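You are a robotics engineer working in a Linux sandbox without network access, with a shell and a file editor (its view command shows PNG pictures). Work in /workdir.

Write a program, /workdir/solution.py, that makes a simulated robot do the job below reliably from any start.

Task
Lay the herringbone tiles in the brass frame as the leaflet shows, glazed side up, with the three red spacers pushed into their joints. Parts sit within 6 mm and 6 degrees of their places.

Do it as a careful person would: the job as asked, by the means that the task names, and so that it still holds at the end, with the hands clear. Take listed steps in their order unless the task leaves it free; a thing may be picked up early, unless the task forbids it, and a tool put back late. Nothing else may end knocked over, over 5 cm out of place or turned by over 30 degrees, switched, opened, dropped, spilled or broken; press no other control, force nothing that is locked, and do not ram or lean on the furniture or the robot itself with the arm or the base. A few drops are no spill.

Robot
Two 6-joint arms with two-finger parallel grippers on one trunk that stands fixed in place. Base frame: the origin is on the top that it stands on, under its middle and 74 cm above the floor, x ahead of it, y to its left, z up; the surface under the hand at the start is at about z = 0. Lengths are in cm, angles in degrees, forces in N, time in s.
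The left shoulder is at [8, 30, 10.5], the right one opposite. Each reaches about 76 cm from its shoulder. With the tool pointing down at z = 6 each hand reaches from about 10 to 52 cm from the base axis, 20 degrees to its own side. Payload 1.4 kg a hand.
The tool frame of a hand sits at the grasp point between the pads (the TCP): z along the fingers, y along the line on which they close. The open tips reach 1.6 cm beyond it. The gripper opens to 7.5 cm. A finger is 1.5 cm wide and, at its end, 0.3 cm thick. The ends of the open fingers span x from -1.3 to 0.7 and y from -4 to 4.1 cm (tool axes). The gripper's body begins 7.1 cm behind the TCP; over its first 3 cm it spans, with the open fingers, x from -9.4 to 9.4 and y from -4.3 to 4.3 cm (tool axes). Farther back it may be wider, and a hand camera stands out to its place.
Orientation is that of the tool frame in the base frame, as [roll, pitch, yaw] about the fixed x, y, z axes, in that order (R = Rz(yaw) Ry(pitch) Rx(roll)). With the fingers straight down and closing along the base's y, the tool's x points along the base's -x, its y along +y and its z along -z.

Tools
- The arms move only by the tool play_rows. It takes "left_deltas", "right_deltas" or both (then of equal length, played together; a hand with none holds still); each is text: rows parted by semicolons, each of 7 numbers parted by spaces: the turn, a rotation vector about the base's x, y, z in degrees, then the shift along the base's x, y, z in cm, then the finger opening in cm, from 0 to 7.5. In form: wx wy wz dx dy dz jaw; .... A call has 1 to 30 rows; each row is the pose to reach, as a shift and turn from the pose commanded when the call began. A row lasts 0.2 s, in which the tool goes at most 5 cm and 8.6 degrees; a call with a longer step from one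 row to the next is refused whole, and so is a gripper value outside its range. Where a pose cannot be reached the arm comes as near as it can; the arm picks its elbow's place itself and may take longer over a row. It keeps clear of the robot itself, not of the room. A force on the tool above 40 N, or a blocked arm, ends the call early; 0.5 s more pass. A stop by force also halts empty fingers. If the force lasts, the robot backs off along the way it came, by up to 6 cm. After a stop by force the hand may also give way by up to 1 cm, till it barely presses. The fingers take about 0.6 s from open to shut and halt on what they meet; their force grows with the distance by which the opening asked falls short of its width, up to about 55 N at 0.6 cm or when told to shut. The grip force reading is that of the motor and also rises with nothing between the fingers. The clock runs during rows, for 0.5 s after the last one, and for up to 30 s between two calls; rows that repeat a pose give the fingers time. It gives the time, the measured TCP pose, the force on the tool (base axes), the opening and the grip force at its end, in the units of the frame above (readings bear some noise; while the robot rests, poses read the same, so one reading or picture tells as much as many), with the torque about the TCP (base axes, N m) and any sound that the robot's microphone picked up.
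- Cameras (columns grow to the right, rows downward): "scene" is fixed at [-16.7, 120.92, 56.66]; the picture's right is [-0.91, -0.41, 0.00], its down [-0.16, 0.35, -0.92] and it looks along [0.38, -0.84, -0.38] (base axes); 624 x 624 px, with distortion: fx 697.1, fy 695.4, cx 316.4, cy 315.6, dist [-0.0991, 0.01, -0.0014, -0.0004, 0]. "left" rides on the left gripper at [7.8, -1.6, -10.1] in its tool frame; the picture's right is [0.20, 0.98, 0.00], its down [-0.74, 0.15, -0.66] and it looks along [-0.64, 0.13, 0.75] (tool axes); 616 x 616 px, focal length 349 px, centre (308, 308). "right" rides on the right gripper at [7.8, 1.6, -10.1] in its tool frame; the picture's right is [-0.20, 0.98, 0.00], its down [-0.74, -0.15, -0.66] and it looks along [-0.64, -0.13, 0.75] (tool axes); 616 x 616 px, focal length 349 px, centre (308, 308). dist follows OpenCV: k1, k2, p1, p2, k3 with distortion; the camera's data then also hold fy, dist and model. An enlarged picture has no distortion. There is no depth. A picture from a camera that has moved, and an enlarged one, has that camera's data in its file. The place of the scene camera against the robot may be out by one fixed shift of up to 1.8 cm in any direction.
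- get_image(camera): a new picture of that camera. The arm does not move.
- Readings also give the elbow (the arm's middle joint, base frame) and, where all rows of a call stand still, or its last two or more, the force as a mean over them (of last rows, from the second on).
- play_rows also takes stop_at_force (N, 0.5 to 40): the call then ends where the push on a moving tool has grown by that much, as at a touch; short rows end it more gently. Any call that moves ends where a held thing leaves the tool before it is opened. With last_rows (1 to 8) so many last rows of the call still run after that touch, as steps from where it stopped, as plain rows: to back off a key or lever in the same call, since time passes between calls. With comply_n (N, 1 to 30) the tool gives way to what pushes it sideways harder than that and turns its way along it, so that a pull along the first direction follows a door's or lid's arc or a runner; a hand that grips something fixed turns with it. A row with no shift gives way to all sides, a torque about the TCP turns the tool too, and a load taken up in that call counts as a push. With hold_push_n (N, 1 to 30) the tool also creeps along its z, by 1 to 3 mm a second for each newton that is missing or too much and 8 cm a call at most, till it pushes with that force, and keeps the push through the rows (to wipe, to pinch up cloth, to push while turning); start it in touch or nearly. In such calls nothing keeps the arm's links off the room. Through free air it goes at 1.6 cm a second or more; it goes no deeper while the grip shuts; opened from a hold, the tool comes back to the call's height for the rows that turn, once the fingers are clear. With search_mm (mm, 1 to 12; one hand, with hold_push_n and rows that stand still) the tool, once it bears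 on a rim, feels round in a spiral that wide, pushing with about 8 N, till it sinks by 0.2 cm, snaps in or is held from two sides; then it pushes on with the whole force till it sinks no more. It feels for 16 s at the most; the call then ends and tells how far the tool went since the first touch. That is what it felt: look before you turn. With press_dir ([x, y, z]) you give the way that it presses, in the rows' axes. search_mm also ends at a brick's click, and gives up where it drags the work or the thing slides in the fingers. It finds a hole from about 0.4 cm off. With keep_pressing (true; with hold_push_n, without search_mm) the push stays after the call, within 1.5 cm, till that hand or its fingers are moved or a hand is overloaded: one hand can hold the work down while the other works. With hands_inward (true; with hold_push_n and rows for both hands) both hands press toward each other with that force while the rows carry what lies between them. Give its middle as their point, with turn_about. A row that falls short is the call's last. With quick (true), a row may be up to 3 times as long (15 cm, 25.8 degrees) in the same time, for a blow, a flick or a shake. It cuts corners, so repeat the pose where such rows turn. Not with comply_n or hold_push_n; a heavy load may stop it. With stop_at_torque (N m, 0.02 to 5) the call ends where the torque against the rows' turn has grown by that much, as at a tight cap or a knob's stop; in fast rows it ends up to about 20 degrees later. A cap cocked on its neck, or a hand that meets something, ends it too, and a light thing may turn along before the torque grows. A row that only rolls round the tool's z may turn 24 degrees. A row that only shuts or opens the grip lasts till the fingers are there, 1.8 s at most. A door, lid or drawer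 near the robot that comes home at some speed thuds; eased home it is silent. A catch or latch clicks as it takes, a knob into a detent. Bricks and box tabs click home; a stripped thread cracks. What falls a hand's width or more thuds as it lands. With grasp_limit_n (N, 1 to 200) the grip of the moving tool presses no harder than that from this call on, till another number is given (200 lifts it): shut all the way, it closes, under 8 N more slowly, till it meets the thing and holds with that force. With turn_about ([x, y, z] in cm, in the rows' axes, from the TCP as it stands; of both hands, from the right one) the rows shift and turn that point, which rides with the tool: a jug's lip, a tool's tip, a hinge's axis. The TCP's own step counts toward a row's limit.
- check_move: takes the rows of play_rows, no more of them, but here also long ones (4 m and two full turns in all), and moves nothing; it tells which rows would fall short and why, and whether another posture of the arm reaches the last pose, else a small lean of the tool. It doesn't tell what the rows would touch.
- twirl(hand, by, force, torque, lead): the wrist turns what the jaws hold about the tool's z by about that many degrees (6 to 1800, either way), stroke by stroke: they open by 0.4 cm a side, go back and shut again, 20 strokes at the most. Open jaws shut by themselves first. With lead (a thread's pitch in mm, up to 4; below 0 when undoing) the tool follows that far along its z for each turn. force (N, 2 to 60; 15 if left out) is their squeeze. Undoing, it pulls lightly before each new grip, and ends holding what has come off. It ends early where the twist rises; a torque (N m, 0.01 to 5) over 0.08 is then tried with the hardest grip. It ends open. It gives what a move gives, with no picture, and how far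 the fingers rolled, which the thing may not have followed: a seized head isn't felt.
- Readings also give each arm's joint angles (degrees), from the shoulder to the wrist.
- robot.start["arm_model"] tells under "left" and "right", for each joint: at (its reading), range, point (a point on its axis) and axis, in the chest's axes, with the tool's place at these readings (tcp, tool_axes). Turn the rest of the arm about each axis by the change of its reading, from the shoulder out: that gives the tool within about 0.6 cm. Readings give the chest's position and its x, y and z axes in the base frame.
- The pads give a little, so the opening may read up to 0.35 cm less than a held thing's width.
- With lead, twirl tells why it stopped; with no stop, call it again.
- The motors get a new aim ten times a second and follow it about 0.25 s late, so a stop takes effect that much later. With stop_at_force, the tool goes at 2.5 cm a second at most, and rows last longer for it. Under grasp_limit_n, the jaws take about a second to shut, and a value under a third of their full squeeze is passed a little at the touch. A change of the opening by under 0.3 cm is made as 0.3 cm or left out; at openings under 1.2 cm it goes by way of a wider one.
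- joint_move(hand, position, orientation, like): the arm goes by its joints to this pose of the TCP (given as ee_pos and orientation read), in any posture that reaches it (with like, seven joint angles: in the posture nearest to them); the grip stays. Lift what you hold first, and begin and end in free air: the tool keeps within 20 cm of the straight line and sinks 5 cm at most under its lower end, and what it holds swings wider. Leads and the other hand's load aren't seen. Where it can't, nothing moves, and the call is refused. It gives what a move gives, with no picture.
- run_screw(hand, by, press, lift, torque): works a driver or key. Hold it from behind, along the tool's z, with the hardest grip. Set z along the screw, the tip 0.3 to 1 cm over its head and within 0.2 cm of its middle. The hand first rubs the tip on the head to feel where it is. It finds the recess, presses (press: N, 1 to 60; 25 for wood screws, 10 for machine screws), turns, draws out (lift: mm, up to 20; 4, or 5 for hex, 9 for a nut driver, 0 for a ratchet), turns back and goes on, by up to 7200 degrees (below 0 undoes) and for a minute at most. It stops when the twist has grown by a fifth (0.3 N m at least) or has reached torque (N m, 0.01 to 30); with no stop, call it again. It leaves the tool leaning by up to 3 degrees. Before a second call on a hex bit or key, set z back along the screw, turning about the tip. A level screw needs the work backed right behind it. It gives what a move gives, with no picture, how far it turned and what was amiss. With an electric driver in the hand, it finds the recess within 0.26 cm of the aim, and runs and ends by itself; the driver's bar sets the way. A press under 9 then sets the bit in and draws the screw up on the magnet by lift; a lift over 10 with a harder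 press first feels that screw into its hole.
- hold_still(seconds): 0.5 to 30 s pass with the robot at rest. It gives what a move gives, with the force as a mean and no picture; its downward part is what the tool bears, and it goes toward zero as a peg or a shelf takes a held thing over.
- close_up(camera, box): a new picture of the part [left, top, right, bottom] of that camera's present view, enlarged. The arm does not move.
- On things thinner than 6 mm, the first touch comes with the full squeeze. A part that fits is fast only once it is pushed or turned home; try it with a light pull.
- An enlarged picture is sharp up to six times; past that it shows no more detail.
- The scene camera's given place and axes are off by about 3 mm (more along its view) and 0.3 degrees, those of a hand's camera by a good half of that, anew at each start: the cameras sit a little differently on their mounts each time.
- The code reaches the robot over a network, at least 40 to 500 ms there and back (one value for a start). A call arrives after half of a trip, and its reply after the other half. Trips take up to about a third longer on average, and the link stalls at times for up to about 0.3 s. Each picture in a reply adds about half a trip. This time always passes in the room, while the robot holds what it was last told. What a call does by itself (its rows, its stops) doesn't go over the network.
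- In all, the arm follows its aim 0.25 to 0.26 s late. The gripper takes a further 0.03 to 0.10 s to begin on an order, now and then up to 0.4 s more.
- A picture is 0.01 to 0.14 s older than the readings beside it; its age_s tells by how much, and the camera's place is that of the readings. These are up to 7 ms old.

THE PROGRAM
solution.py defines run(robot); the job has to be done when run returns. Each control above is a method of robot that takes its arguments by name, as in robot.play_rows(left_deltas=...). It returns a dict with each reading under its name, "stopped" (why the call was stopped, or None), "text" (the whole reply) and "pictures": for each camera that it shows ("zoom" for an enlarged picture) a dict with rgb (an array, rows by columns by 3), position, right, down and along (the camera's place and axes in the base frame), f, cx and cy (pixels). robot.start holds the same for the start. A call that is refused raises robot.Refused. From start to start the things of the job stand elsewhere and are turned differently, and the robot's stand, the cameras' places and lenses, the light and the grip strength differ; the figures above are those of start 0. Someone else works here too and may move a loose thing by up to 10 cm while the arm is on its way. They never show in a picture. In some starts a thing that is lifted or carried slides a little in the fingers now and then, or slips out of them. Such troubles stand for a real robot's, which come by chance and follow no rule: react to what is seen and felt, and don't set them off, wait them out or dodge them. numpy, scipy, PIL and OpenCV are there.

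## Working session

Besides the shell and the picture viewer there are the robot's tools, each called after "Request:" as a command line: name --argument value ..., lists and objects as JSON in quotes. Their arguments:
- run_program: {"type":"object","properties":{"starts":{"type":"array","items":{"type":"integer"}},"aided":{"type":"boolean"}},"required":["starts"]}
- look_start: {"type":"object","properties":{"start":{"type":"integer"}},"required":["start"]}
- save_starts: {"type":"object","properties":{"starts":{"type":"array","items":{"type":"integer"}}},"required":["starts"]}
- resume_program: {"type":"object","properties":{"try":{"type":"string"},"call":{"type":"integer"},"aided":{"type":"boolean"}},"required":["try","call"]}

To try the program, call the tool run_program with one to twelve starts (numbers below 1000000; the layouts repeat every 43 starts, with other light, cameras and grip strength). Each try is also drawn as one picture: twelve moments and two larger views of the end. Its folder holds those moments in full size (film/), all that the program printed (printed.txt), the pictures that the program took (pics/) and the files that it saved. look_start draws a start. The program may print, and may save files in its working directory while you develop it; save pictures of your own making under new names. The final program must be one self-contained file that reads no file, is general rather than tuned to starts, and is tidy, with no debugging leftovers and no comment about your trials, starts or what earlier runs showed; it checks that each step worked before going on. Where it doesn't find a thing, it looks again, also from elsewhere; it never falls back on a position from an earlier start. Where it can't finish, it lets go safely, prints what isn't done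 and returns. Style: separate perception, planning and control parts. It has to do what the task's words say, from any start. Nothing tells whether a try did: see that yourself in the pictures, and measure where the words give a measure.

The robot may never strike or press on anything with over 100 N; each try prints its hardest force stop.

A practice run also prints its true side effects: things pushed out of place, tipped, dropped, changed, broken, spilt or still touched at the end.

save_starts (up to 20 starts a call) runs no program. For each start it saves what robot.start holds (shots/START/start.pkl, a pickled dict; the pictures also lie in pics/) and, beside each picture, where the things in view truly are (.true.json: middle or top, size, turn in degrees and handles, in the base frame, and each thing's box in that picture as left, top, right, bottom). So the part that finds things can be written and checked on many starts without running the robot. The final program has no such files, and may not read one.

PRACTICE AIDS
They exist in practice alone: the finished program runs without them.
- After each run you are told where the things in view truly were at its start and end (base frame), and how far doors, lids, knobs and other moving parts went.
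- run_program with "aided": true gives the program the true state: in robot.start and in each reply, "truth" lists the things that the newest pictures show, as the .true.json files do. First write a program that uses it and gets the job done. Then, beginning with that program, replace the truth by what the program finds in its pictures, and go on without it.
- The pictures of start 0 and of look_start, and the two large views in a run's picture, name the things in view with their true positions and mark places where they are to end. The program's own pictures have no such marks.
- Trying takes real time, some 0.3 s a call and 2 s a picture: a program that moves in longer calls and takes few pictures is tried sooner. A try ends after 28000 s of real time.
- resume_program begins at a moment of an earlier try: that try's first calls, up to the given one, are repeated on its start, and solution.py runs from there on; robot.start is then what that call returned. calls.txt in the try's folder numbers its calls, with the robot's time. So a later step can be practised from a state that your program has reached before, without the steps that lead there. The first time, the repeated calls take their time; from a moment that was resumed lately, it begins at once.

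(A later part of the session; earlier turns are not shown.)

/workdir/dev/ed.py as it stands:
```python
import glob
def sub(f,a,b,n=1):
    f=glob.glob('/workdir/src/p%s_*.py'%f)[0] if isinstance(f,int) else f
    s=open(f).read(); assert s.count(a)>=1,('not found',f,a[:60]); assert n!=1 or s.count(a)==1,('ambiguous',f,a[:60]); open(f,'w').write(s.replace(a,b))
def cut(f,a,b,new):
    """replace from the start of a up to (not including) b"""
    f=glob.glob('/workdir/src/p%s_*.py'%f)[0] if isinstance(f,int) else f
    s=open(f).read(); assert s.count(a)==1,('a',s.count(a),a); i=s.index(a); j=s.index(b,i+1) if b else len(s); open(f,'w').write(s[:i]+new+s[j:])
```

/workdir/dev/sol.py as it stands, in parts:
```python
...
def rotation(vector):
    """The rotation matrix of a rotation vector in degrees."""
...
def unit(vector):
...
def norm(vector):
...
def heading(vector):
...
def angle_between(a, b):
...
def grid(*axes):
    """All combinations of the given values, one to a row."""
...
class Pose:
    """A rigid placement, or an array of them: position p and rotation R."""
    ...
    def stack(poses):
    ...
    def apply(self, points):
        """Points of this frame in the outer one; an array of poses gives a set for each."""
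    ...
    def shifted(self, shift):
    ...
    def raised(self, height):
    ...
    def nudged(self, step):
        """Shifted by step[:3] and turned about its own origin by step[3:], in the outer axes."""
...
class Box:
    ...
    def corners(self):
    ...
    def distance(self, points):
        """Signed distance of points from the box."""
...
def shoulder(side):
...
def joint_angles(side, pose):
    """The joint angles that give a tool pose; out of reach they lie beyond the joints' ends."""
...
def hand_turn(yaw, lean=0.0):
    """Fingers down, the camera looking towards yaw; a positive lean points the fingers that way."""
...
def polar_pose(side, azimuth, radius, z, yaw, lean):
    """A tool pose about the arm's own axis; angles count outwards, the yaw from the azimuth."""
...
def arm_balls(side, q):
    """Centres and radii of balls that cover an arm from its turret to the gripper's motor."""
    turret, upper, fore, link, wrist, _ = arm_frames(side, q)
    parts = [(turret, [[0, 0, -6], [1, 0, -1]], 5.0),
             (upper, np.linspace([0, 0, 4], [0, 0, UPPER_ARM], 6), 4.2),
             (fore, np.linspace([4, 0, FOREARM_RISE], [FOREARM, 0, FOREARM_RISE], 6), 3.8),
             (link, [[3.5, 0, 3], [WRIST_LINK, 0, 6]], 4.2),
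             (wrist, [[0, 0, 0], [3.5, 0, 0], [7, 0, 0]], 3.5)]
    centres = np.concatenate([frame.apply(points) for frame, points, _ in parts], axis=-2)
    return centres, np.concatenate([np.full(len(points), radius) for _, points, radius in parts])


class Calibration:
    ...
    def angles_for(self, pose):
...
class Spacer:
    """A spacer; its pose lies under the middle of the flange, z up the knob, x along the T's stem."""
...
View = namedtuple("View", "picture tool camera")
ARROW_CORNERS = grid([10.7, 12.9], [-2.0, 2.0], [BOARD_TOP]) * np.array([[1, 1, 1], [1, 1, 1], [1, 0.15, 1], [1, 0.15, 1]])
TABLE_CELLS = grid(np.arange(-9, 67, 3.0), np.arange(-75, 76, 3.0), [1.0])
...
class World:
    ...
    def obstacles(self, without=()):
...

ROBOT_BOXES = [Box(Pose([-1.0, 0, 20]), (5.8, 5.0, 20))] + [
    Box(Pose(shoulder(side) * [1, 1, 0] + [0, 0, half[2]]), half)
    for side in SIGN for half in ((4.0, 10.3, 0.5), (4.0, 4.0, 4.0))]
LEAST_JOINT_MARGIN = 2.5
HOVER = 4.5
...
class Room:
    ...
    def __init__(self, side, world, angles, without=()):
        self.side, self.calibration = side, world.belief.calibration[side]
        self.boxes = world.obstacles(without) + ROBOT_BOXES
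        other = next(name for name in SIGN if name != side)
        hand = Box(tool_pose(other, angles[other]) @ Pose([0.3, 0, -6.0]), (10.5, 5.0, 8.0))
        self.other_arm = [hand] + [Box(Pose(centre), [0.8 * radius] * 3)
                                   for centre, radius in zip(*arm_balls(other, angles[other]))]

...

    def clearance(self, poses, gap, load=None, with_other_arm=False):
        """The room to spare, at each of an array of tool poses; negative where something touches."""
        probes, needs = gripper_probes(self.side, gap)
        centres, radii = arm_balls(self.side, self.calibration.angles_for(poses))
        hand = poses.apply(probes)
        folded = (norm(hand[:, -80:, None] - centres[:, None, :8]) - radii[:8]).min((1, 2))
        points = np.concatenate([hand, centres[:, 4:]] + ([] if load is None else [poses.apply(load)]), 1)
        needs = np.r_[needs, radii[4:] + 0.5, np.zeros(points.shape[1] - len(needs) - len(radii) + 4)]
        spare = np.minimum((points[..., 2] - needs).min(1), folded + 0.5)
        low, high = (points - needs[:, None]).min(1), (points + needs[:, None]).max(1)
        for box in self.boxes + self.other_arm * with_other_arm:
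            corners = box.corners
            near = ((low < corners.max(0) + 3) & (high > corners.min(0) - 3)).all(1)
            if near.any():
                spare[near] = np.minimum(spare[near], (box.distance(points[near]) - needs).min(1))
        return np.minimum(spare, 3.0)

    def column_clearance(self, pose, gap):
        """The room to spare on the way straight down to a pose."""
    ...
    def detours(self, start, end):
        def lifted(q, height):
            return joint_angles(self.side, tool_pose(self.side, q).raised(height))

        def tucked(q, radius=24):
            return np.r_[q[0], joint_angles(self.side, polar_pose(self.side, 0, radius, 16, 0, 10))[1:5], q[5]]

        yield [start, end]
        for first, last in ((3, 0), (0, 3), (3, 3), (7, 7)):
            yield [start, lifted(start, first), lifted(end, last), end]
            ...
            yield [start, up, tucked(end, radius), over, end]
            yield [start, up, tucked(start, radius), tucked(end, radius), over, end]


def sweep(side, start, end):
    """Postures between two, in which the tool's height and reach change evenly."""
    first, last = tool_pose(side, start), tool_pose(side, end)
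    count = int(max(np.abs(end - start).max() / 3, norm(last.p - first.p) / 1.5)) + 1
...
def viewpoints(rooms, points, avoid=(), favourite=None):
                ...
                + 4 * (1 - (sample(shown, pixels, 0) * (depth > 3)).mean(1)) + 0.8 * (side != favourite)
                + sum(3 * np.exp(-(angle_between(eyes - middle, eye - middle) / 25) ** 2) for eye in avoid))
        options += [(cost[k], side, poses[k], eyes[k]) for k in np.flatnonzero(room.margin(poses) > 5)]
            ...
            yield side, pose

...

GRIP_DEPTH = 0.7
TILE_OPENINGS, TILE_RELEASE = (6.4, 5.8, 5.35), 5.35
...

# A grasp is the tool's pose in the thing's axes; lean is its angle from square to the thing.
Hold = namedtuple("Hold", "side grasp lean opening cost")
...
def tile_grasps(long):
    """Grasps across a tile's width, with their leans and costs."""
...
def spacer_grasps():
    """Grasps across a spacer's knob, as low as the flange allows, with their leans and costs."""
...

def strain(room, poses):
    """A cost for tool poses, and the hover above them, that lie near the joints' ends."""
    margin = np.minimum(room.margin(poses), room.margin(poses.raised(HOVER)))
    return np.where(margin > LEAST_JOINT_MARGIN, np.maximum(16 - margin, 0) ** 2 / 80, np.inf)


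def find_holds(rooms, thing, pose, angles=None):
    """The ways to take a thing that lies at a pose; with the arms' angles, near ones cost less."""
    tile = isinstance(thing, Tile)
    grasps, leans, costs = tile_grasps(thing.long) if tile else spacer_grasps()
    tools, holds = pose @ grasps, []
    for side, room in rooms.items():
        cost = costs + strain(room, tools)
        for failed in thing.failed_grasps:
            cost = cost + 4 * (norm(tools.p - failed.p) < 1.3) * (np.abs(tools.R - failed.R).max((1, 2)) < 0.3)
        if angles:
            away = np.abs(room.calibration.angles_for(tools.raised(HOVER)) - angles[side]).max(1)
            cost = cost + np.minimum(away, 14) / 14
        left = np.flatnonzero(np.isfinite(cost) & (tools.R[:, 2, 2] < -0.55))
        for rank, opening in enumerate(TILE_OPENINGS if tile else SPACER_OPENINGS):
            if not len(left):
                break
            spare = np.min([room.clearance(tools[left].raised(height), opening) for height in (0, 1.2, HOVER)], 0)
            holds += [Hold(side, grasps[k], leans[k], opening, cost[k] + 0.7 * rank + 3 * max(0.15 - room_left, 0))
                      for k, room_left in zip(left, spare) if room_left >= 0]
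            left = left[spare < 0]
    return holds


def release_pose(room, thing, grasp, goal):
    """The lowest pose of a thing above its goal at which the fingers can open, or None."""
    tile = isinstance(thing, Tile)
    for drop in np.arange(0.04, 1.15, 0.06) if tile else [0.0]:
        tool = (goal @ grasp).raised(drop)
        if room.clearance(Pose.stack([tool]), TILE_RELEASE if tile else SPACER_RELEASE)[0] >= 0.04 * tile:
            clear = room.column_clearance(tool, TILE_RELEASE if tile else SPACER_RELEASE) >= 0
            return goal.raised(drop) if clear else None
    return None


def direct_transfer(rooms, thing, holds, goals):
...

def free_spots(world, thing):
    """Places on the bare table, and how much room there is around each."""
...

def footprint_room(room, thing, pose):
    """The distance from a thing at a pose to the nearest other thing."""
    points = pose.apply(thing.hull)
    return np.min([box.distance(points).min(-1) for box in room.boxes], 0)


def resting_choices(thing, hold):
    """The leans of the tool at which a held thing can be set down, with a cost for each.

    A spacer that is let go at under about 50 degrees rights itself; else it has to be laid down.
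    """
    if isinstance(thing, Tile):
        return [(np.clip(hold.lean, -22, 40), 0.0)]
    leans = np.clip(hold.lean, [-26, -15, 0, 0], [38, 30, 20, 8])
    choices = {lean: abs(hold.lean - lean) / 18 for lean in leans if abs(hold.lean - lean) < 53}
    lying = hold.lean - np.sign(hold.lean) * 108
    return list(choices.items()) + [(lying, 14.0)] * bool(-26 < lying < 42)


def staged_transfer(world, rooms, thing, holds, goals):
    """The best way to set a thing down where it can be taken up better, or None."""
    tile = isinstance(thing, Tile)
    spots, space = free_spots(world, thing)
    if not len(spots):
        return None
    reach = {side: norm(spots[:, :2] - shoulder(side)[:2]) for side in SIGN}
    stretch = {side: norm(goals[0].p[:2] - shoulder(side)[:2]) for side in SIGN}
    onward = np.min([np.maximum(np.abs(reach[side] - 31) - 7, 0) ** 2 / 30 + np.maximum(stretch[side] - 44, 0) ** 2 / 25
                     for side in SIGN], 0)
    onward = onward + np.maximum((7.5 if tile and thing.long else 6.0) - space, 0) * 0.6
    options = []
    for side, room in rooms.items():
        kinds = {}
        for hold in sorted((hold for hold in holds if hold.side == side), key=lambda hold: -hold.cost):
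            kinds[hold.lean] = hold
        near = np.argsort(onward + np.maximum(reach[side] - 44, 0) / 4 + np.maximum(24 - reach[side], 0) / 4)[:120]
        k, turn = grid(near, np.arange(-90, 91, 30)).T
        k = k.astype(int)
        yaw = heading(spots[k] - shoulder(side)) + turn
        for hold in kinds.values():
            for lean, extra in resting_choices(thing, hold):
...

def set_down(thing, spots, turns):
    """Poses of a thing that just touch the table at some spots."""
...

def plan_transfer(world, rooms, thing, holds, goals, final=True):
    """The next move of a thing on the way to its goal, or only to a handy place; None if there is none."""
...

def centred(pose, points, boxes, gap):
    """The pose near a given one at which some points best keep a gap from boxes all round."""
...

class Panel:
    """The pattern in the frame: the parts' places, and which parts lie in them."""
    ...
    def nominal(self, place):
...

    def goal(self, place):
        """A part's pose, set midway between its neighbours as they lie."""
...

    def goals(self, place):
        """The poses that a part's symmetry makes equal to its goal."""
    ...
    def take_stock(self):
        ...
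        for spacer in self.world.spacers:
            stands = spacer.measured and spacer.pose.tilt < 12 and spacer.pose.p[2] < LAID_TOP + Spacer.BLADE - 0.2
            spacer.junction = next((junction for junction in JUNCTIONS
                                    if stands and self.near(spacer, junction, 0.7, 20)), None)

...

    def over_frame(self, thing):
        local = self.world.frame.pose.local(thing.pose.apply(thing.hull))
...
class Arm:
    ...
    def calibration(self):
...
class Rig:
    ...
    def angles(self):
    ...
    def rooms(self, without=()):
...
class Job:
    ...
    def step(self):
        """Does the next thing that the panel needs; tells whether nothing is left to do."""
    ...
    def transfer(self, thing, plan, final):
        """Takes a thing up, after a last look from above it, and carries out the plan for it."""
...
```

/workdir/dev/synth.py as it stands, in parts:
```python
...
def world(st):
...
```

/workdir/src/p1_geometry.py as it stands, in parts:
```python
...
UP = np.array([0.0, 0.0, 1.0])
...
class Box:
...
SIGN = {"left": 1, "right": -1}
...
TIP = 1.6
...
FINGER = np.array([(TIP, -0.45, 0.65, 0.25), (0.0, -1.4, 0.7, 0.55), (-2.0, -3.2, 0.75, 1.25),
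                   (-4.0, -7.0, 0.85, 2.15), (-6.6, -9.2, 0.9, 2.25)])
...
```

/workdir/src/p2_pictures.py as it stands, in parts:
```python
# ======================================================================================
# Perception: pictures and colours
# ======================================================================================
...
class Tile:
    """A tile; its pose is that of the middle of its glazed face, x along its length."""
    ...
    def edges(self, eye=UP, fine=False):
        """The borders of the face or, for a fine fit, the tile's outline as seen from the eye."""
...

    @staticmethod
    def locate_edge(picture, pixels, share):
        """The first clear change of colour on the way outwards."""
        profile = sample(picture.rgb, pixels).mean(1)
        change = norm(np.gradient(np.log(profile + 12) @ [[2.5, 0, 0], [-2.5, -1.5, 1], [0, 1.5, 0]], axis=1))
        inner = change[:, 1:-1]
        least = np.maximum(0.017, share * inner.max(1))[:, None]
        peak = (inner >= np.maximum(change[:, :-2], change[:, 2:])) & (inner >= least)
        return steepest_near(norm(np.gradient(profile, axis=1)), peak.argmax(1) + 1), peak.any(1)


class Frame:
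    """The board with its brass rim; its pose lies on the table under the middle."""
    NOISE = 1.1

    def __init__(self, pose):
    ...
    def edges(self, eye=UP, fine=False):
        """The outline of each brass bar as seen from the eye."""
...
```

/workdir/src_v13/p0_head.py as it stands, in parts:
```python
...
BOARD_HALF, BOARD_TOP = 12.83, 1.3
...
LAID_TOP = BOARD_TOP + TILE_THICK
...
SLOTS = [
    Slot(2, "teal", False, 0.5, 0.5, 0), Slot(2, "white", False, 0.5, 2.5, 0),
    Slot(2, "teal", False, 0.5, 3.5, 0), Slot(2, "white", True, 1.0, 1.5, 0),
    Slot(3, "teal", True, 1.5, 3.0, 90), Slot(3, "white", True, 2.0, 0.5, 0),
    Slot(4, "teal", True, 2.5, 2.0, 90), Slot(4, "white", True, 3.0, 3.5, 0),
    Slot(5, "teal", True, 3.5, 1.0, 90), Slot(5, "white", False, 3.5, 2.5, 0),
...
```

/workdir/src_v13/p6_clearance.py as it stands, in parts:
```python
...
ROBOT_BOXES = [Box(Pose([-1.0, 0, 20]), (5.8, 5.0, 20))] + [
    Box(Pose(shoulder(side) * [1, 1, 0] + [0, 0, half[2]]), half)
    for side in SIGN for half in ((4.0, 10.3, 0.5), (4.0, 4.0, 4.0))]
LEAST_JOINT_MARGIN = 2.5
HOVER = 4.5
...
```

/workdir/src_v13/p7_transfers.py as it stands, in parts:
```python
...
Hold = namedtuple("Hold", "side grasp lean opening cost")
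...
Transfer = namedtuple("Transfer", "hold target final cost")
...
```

```bash
cd /workdir; ls runs/013_start8 | head -20; cat dev/rp.py; cat dev/rel.py; cat dev/show.py | head -40
```

```text
calls.txt
film
film.png
log.pkl
notes.txt
pics
printed.txt
solution.py
"""Offline replay of a logged run: the program gets the logged replies in order."""
import pickle, glob, cv2, sys
import sol
from sol import *
from lg import rundir, mont
class End(BaseException): pass
class Replay:
    class Refused(Exception): pass
    def __init__(self, run, stop=None):
        self.dir = d = rundir(run); self.start, self.log = pickle.load(open(d + '/log.pkl', 'rb'))
        self.files = [f for f in sorted(glob.glob(d + '/pics/*.png'), key=lambda f: int(f.split('/')[-1].split('_')[0])) if not f.split('/')[-1].startswith('000')]
        self.k, self.n, self.stop = 0, 0, stop
        self.index = {}; n = 0
        for k, l in enumerate(self.log):
            for cam in l[2].get('pictures', {}) if l[0] in ('get_image', 'close_up') else []:
                self.index[k] = n; n += 1
    def rgb(self, k):
        return cv2.imread(self.files[self.index[k]])[:, :, ::-1].copy()
    def __getattr__(self, name):
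        def call(**kw):
            if self.k >= len(self.log) or self.k == self.stop: raise End('end')
            n, okw, r = self.log[self.k]
            if n != name: raise End('mismatch at %d: %s vs %s' % (self.k, n, name))
            r = dict(r)
            if self.k in self.index:
                r['pictures'] = {c: dict(p, rgb=self.rgb(self.k)) for c, p in r['pictures'].items()}
            self.k += 1; sol._LOG.append((n, okw, None))
            if 'refused' in r: raise Replay.Refused(r['refused'])
            return r
        return call
def replay(run, stop=None, verbose=False):
    sol._LOG.clear(); sol._NOTES.clear(); sol.VERBOSE = verbose
    r = Replay(run, stop); job = Job(r)
    try: job.run()
    except End as e: print('replay:', e, 'at call', r.k)
    except Setback as e: print('setback', e, 'at call', r.k)
    return job, r
def picture_at(job, r, k):
    """The picture of logged call k with the readings before it."""
    side = r.log[k][1]['camera']; data = dict(next(iter(r.log[k][2]['pictures'].values())), rgb=r.rgb(k))
    last = next(l[2] for l in r.log[k::-1] if 'left_ee_pos' in l[2])
    ang = {s: joint_angles(s, Pose(last[s + '_ee_pos'], Rotation.from_euler('xyz', last[s + '_orientation'], degrees=True).as_matrix())) for s in SIGN}
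    return Picture(data, job.rig.arms[side].optics, ang, last[side + '_finger_gap'])
"""rel.py run starts...: true movement of tiles when let go, in tool axes"""
from lg import *
from scipy.spatial.transform import Rotation as Rot
for s in sys.argv[2:]:
    st,L=log((int(sys.argv[1]),int(s)))
    pics=[i for i,l in enumerate(L) if l[0]=='get_image' and 'truth' in l[2]]
    for a,b in zip(pics,pics[1:]):
        side=L[a][1]['camera']
        if side=='scene' or b-a>8: continue
        r0=next(l[2] for l in L[a::-1] if 'left_ee_pos' in l[2]); r1=next(l[2] for l in L[b::-1] if 'left_ee_pos' in l[2])
        if not(4.4<r0[side+'_finger_gap']<4.8 and r1[side+'_finger_gap']>4.9 and r0[side+'_ee_pos'][2]<7): continue
        p=np.array(r0[side+'_ee_pos']); R=Rot.from_euler('xyz',r0[side+'_orientation'],degrees=True).as_matrix()
        def near(k,q): return min([t for t in L[k][2]['truth'] if 'spacer' not in t['name']],key=lambda t:np.linalg.norm((np.array(t['centre'])-q)*[1,1,.3]))
        t0=near(a,p); t1=near(b,np.array(t0['centre']))
        if t0['centre'][2]>3.2: continue
        d=np.array(t1['centre'])-t0['centre']; d[2]=0
        print(s,a,side,t0['name'][:12],t0['centre'],t0['yaw'],t0['tilt'],'->',t1['centre'],t1['yaw'],t1['tilt'],'tool xy',(d@R)[:2])
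"""show.py run start picture-numbers... [crop=x0,y0,x1,y1] [cols=3] [size=..]: montage of a run's pictures (numbers as in the notes)"""
import sys,cv2,glob
from lg import *
a=[x for x in sys.argv[1:] if '=' not in x]; o=dict(x.split('=') for x in sys.argv[1:] if '=' in x)
d=rundir((int(a[0]),int(a[1])))
F=[f for f in sorted(glob.glob(d+'/pics/*.png'),key=lambda f:int(f.split('/')[-1].split('_')[0])) if not f.split('/')[-1].startswith('000')]
N=[n for x in a[2:] for n in (range(int(x.split(':')[0]),int(x.split(':')[1])+1) if ':' in x else [int(x)])]
ims=[]
for n in N:
    f=F[n-1 if n>0 else n]; im=cv2.imread(f)[:,:,::-1]
    if 'crop' in o and 'zoom' not in f: x0,y0,x1,y1=map(int,o['crop'].split(',')); im=im[y0:y1,x0:x1]
    s=int(o.get('size',400)); ims.append(cv2.resize(im,(s,s),interpolation=cv2.INTER_AREA if s<len(im) else cv2.INTER_CUBIC))
mont(ims,int(o.get('cols',min(3,len(ims)))),labels=N)
```

```bash
cd /workdir/dev; cp -r ../src ../src_v14; cat > /tmp/e1.py <<'EOF'
from ed import *
sub(1,"parts = [(turret, [[0, 0, -6], [1, 0, -1]], 5.0),","parts = [(turret, [[0, 0, -6], [1, 0, -1]], 6.1),")
sub(5,"ARROW_CORNERS = grid([10.7, 12.9], [-2.0, 2.0], [BOARD_TOP]) * np.array([[1, 1, 1], [1, 1, 1], [1, 0.15, 1], [1, 0.15, 1]])",
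 "ARROW_CORNERS = np.vstack([grid([10.6], [-2.9, 2.9], [BOARD_TOP]), grid([13.0], [-1.0, 1.0], [BOARD_TOP])])")
cut(6,"ROBOT_BOXES =","LEAST_JOINT_MARGIN",'''ROBOT_BOXES = [Box(Pose([-1.0, 0, 20]), (5.8, 5.0, 20))] + [
    Box(Pose([4.6, 30.0 * sign, 3.0]), (5.0, 10.6, 3.0)) for sign in SIGN.values()]
''')
sub(6,'''        self.boxes = world.obstacles(without) + ROBOT_BOXES
''','''        self.boxes = world.obstacles(without) + ROBOT_BOXES
        self.failures = [pose for name, pose in world.failures if name == side]
''')
sub(6,'''    def clearance(self, poses, gap, load=None, with_other_arm=False):''','''    def bad_record(self, poses):
        """A cost for tool poses like those from which a step has failed before."""
        return sum(3.0 * (norm(poses.p - failed.p) < 2) * (np.abs(poses.R - failed.R).max((-1, -2)) < 0.25)
                   for failed in self.failures)

    def clearance(self, poses, gap, load=None, with_other_arm=False):''')
sub(6,'''            yield [start, up, tucked(start, radius), tucked(end, radius), over, end]
''','''            yield [start, up, tucked(start, radius), tucked(end, radius), over, end]
        middle = (start + end) / 2
        for radius, height, lean, turn in grid([24, 32, 16, 40], [12, 20], [0, 25], [0, -25, 25]):
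            between = joint_angles(self.side, polar_pose(self.side, 0, radius, height, 0, lean))
            yield [start, lifted(start, 2), np.r_[middle[0] + turn, between[1:5], middle[5]], lifted(end, 2), end]
''')
sub(6,'''                + sum(3 * np.exp(''','''                + room.bad_record(poses) + sum(3 * np.exp(''')
sub(6,"room.bad_record(poses) + sum(3 * np.exp(-(angle_between(eyes - middle, eye - middle) / 25) ** 2) for eye in avoid))",
"room.bad_record(poses)\n                + sum(3 * np.exp(-(angle_between(eyes - middle, eye - middle) / 25) ** 2) for eye in avoid))")

cut(7,"GRIP_DEPTH = 0.7","# A grasp is",'''GRIP_DEPTH = 0.55
TILE_OPENINGS, TILE_RELEASE = (6.4, 5.8, 5.35), 5.35
SPACER_OPENINGS, SPACER_RELEASE = (3.4, 2.6), 3.2
# A spacer whose knob can't be taken is gripped anyhow, with the fingers this wide to begin with.
ROUGH_OPENING = 4.6

''')
cut(7,"def strain(room, poses):","def free_spots(",'''def strain(room, poses):
    """A cost for tool poses that lie near the joints' ends, or have let a step down before."""
    hovers = poses.raised(HOVER)
    margin = np.minimum(room.margin(poses), room.margin(hovers))
    cost = np.maximum(16 - margin, 0) ** 2 / 80 + room.bad_record(hovers)
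    return np.where(margin > LEAST_JOINT_MARGIN, cost, np.inf)


def clear_holds(room, pose, grasps, leans, costs, openings, angles):
    """Those of some grasps that an arm can take on a thing at a pose."""
    tools, holds = pose @ grasps, []
    costs = costs + strain(room, tools)
    if angles:
        away = np.abs(room.calibration.angles_for(tools.raised(HOVER)) - angles[room.side]).max(1)
        costs = costs + np.minimum(away, 14) / 14
    left = np.flatnonzero(np.isfinite(costs) & (tools.R[:, 2, 2] < -0.55))
    for rank, opening in enumerate(openings):
        if not len(left):
            break
        spare = np.min([room.clearance(tools[left].raised(height), opening) for height in (0, 1.2, HOVER)], 0)
        holds += [Hold(room.side, grasps[k], leans[k], opening, costs[k] + 0.7 * rank + 3 * max(0.15 - room_left, 0))
                  for k, room_left in zip(left, spare) if room_left >= 0]
        left = left[spare < 0]
    return holds


def find_holds(rooms, thing, pose, angles=None):
    """The ways to take a thing that lies at a pose; with the arms' angles, near ones cost less."""
    kind = (*tile_grasps(thing.long), TILE_OPENINGS) if isinstance(thing, Tile) else (*spacer_grasps(), SPACER_OPENINGS)
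    return [hold for room in rooms.values() for hold in clear_holds(room, pose, *kind, angles)]


def rough_holds(rooms, spacer, angles):
    """Ways to take a spacer across its middle, however it lies; their lean is from the vertical."""
    yaw, lean = grid(np.arange(0, 360, 15), [0, 12, 22, 30, 37, 43, -15]).T
    turns = hand_turn(yaw, lean)
    tips = Pose(R=turns).apply(grid(FINGER[0, 1:3], [0], [TIP]))
    bottom = spacer.pose.apply(spacer.hull)[:, 2].min()
    places = spacer.middle - turns @ [0, 0, TIP - 0.8]
    places[:, 2] = max(bottom, 0) + 0.35 - tips[:, :, 2].min(1)
    grasps = spacer.pose.inverse @ Pose(places, turns)
    return [hold for room in rooms.values()
            for hold in clear_holds(room, spacer.pose, grasps, lean, 16 + np.abs(lean) / 30, [ROUGH_OPENING], angles)]


def release_pose(room, thing, grasp, goal, most_drop=0.8):
    """The lowest pose of a thing above its goal at which the fingers can open, or None."""
    tile = isinstance(thing, Tile)
    drops, opening = (np.arange(0.04, most_drop, 0.04), TILE_RELEASE) if tile else (np.zeros(1), SPACER_RELEASE)
    tools = (goal @ grasp).shifted(drops[:, None] * UP)
    free = np.flatnonzero(room.clearance(tools, opening) >= -0.02)
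    if len(free) and room.column_clearance(tools[free[0]], opening) >= -0.02:
        return goal.raised(drops[free[0]])
    return None


def direct_transfer(rooms, thing, holds, goals):
    """The best way to take a thing straight to one of its goal's equivalent poses, or None."""
    options = []
    for side, room in rooms.items():
        own = [hold for hold in holds if hold.side == side and -32 < hold.lean < 26 and hold.opening != ROUGH_OPENING]
        for goal in goals if own else []:
            strains = strain(room, goal @ Pose.stack([hold.grasp for hold in own]))
            options += [(hold.cost + extra, hold, goal) for hold, extra in zip(own, strains) if np.isfinite(extra)]
    for cost, hold, goal in sorted(options, key=lambda option: option[0])[:60]:
        if target := release_pose(rooms[hold.side], thing, hold.grasp, goal):
            return Transfer(hold, target, True, cost)
    return None


''')
cut(7,"def footprint_room(","def set_down(",'''def footprint_room(room, thing, pose):
    """The distance from a thing at a pose to the nearest other thing, save what it lies on."""
    points = pose.apply(thing.hull)
    bottom = points[..., 2].min() + 0.15
    return np.min([box.distance(points).min(-1) for box in room.boxes if box.corners[:, 2].max() > bottom], 0)


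def resting_choices(thing, hold):
    """The leans of the tool at which a held thing can be set down, with a cost for each.

    A spacer that is let go at under about 50 degrees rights itself; else it has to be laid down.
    """
    if isinstance(thing, Tile) or hold.opening == ROUGH_OPENING:
        return [(np.clip(hold.lean, -22, 43), 0.0)]
    leans = np.clip(hold.lean, [-26, -15, 0, 0], [38, 30, 20, 8])
    choices = {lean: abs(hold.lean - lean) / 18 for lean in leans if abs(hold.lean - lean) < 53}
    lying = hold.lean - np.sign(hold.lean) * 108
    return list(choices.items()) + [(lying, 6.0)] * bool(-26 < lying < 42)


def toppled(spacer, pose):
    """The pose in which a spacer comes to rest when it is let go on the table."""
    points, down = spacer.hull - Spacer.MIDDLE, unit(-pose.R[2] - [0.05, 0, 0])
    for _ in range(200):
        lowest = points[np.argmax(points @ down)]
        down = unit(down - 0.01 * unit(lowest - (lowest @ down) * down))
    down = pose.R @ down
    return set_down(spacer, pose.p * [1, 1, 0], rotation(unit(np.cross(down, -UP)) * angle_between(down, -UP)) @ pose.R)


def onward_cost(rooms, thing, pose, goals):
    """What it will take to bring a thing to its goal, once it is let go at a pose."""
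    holds = find_holds(rooms, thing, pose if isinstance(thing, Tile) else toppled(thing, pose))
    direct = direct_transfer(rooms, thing, holds, goals)
    return min(direct.cost if direct else np.inf, 14 + min([hold.cost for hold in holds], default=16))


def staging_options(world, rooms, thing, holds, goals):
    """Holds and poses for setting a thing down on the table, each with a first guess of its cost."""
    spots, space = free_spots(world, thing)
    reach = {side: norm(spots[:, :2] - shoulder(side)[:2]) for side in SIGN}
    stretch = {side: norm(goals[0].p[:2] - shoulder(side)[:2]) for side in SIGN}
    onward = np.min([np.maximum(np.abs(reach[side] - 31) - 7, 0) ** 2 / 30 + np.maximum(stretch[side] - 44, 0) ** 2 / 25
                     for side in SIGN], 0)
    onward = onward + np.maximum((7.5 if isinstance(thing, Tile) and thing.long else 6.0) - space, 0) * 0.6
    options = []
    for side, room in rooms.items() if len(spots) else []:
        kinds = {}
        for hold in sorted((hold for hold in holds if hold.side == side), key=lambda hold: -hold.cost):
            kinds[hold.lean, hold.opening == ROUGH_OPENING] = hold
        near = np.argsort(onward + np.maximum(reach[side] - 44, 0) / 4 + np.maximum(24 - reach[side], 0) / 4)[:120]
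        k, turn = grid(near, np.arange(-90, 91, 30)).T
        k = k.astype(int)
        yaw = heading(spots[k] - shoulder(side)) + turn
        for hold in kinds.values():
            for lean, extra in resting_choices(thing, hold):
                poses = set_down(thing, spots[k], hand_turn(yaw, lean) @ hold.grasp.R.T)
                cost = hold.cost + extra + onward[k] + strain(room, poses @ hold.grasp) + np.abs(turn) / 200
                best = [i for each in np.unique(turn) for i in np.argsort(np.where(turn == each, cost, np.inf))[:25]]
                options += [(cost[i], hold, poses[i]) for i in best if np.isfinite(cost[i])]
    return sorted(options, key=lambda option: option[0])


def staged_transfer(world, rooms, thing, holds, goals):
    """The best way to set a thing down where it can be taken up better, or None."""
    tile, tried = isinstance(thing, Tile), []
    best = Transfer(None, None, False, np.inf)
    for cost, hold, pose in staging_options(world, rooms, thing, holds, goals)[:1500]:
        if len(tried) > 11 or cost + 6 > best.cost:
            break
        room, opening = rooms[hold.side], TILE_OPENINGS[0] if tile else max(hold.opening, SPACER_OPENINGS[0])
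        if (any(norm(pose.p - old.p) < 9 and np.abs(pose.R - old.R).max() < 0.35 for old in tried)
                or footprint_room(room, thing, pose) < (1.2 if tile else 1.8)
                or room.column_clearance(pose @ hold.grasp, opening) < 0):
            continue
        tried.append(pose)
        cost += 4 + onward_cost(rooms, thing, pose, goals)
        best = min(best, Transfer(hold, pose, False, cost), key=lambda transfer: transfer.cost)
    return best if tried else None


''')
cut(7,"def plan_transfer(","# ======================================================================================\n# Planning: sliding",'''def plan_transfer(world, rooms, thing, angles, goals, final=True):
    """The next move of a thing on the way to its goal, or only to a handy place; None if there is none."""
    holds = find_holds(rooms, thing, thing.pose, angles)
    direct = direct_transfer(rooms, thing, holds, goals) if final else None
    if direct and direct.cost < 6.5:
        return direct
    if isinstance(thing, Spacer):
        holds += rough_holds(rooms, thing, angles)
    staged = staged_transfer(world, rooms, thing, holds, goals)
    return min(filter(None, (direct, staged)), key=lambda transfer: transfer.cost, default=None)


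def present_hold(side, thing, opening):
    """The hold on a thing whose pose is given in the tool's axes."""
    grasp = thing.pose.inverse
    return Hold(side, grasp, np.degrees(np.arctan2(-grasp.R[2, 0], -grasp.R[2, 2])), opening, 0.0)


''')
cut(7,"def centred(","class Panel:",'''def centred(pose, points, boxes):
    """The pose near a given one at which some points keep farthest from the boxes all round."""
    def moved(step):
        return pose.nudged(np.array([step[0], step[1], 0, 0, 0, step[2]]))

    def misfit(step):
        placed = moved(step).apply(points)
        return np.concatenate([np.exp(-box.distance(placed) / 0.24) for box in near] + [step * [1.0, 1.0, 0.12]])

    near = [box for box in boxes if box.distance(pose.apply(points)).min() < 1]
    return moved(least_squares(misfit, np.zeros(3), bounds=([-0.3, -0.3, -3], [0.3, 0.3, 3]), diff_step=1e-3).x)


''')
cut(7,"    def goal(self, place):","    def goals(self, place):",'''    @staticmethod
    def outline(place):
        """The points of a part that have to pass between its neighbours."""
        if isinstance(place, Junction):
            return np.vstack([grid([0], [-0.9, -0.6, 0.6, 0.9], [-0.4]), grid([0.6, 0.9], [0], [-0.4])])
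        return Tile(place.colour, place.long, None).edges().points[1::3] * [1, 1, 0] - UP * 0.6

    def goal(self, place):
        """A part's pose, set midway between its neighbours as they lie."""
        laid = {tile.slot: tile for tile in self.world.tiles if tile.slot}
        boxes = [box for slot in SLOTS if slot != place
                 for box in (laid.get(slot) or Tile(slot.colour, slot.long, self.nominal(slot))).boxes()]
        return centred(self.nominal(place), self.outline(place), boxes + self.world.frame.boxes()[:4])

''')
sub(7,"stands = spacer.measured and spacer.pose.tilt < 12 and spacer.pose.p[2] < LAID_TOP + Spacer.BLADE - 0.2",
      "stands = spacer.measured and spacer.pose.tilt < 8 and spacer.pose.p[2] < LAID_TOP + 0.35")
sub(7,"if stands and self.near(spacer, junction, 0.7, 20)), None)","if stands and self.near(spacer, junction, 0.6, 12)), None)")
sub(7,'''    def over_frame(self, thing):''','''    def hindrances(self, place):
        """The laid tiles that leave a place too little room, and would not once set straight."""
        points = self.goal(place).apply(self.outline(place))
        least, gains = 0.085 if isinstance(place, Junction) else 0.15, {}
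        for tile in self.world.tiles:
            gap = tile.boxes()[0].distance(points).min()
            if tile.slot and gap < least:
                gains[tile] = tile.boxes(self.goal(tile.slot))[0].distance(points).min() - gap
        return [tile for tile in sorted(gains, key=gains.get, reverse=True) if gains[tile] > 0.05]

    def over_frame(self, thing):''')
EOF
python /tmp/e1.py; grep -n "def fit_edges" -A3 ../src/p2_pictures.py | head; grep -n "FRAME_LOOK\|def frame_look" ../src/*.py | head -4; sed -n '/^class Frame/,/def edges/p' ../src/p2_pictures.py
```

```text
382:def fit_edges(picture, tool, bodies, covariance, start, reaches, usable, blockers=()):
383-    """Fits the tool's pose and the bodies' poses to the picture's edges.
384-
385-    The result is a step of six values for the tool and for each body, weighed against the
../src/p3_shapes.py:175:FRAME_LOOK = [Patch("brass", 2.0, (-half, half), (-half, half), weight)
../src/p5_world.py:102:            pose, score = find_large_thing(views, FRAME_LOOK, [])
class Frame:
    """The board with its brass rim; its pose lies on the table under the middle."""
    NOISE = 1.1

    def __init__(self, pose):
        self.pose, self.sightings, self.misses, self.settled = pose, 0, 0, True

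    def boxes(self, pose=None, margin=0.0):
        pose = pose or self.pose
        middle, height = (RIM_INNER + RIM_OUTER) / 2, (RIM_TOP - BOARD_TOP) / 2
        bars = [Box(pose @ Pose(R=about_z(90.0 * k)) @ Pose([middle, 0, RIM_TOP - height]),
                    np.array([RIM_OUTER - middle, RIM_OUTER, height]) + margin) for k in range(4)]
        return bars + [Box(pose.raised(BOARD_TOP / 2), np.array([BOARD_HALF, BOARD_HALF, BOARD_TOP / 2]) + margin)]

    def edges(self, eye=UP, fine=False):Traceback (most recent call last):
  File "/tmp/e1.py", line 1, in <module>
    from ed import *
ModuleNotFoundError: No module named 'ed'
```

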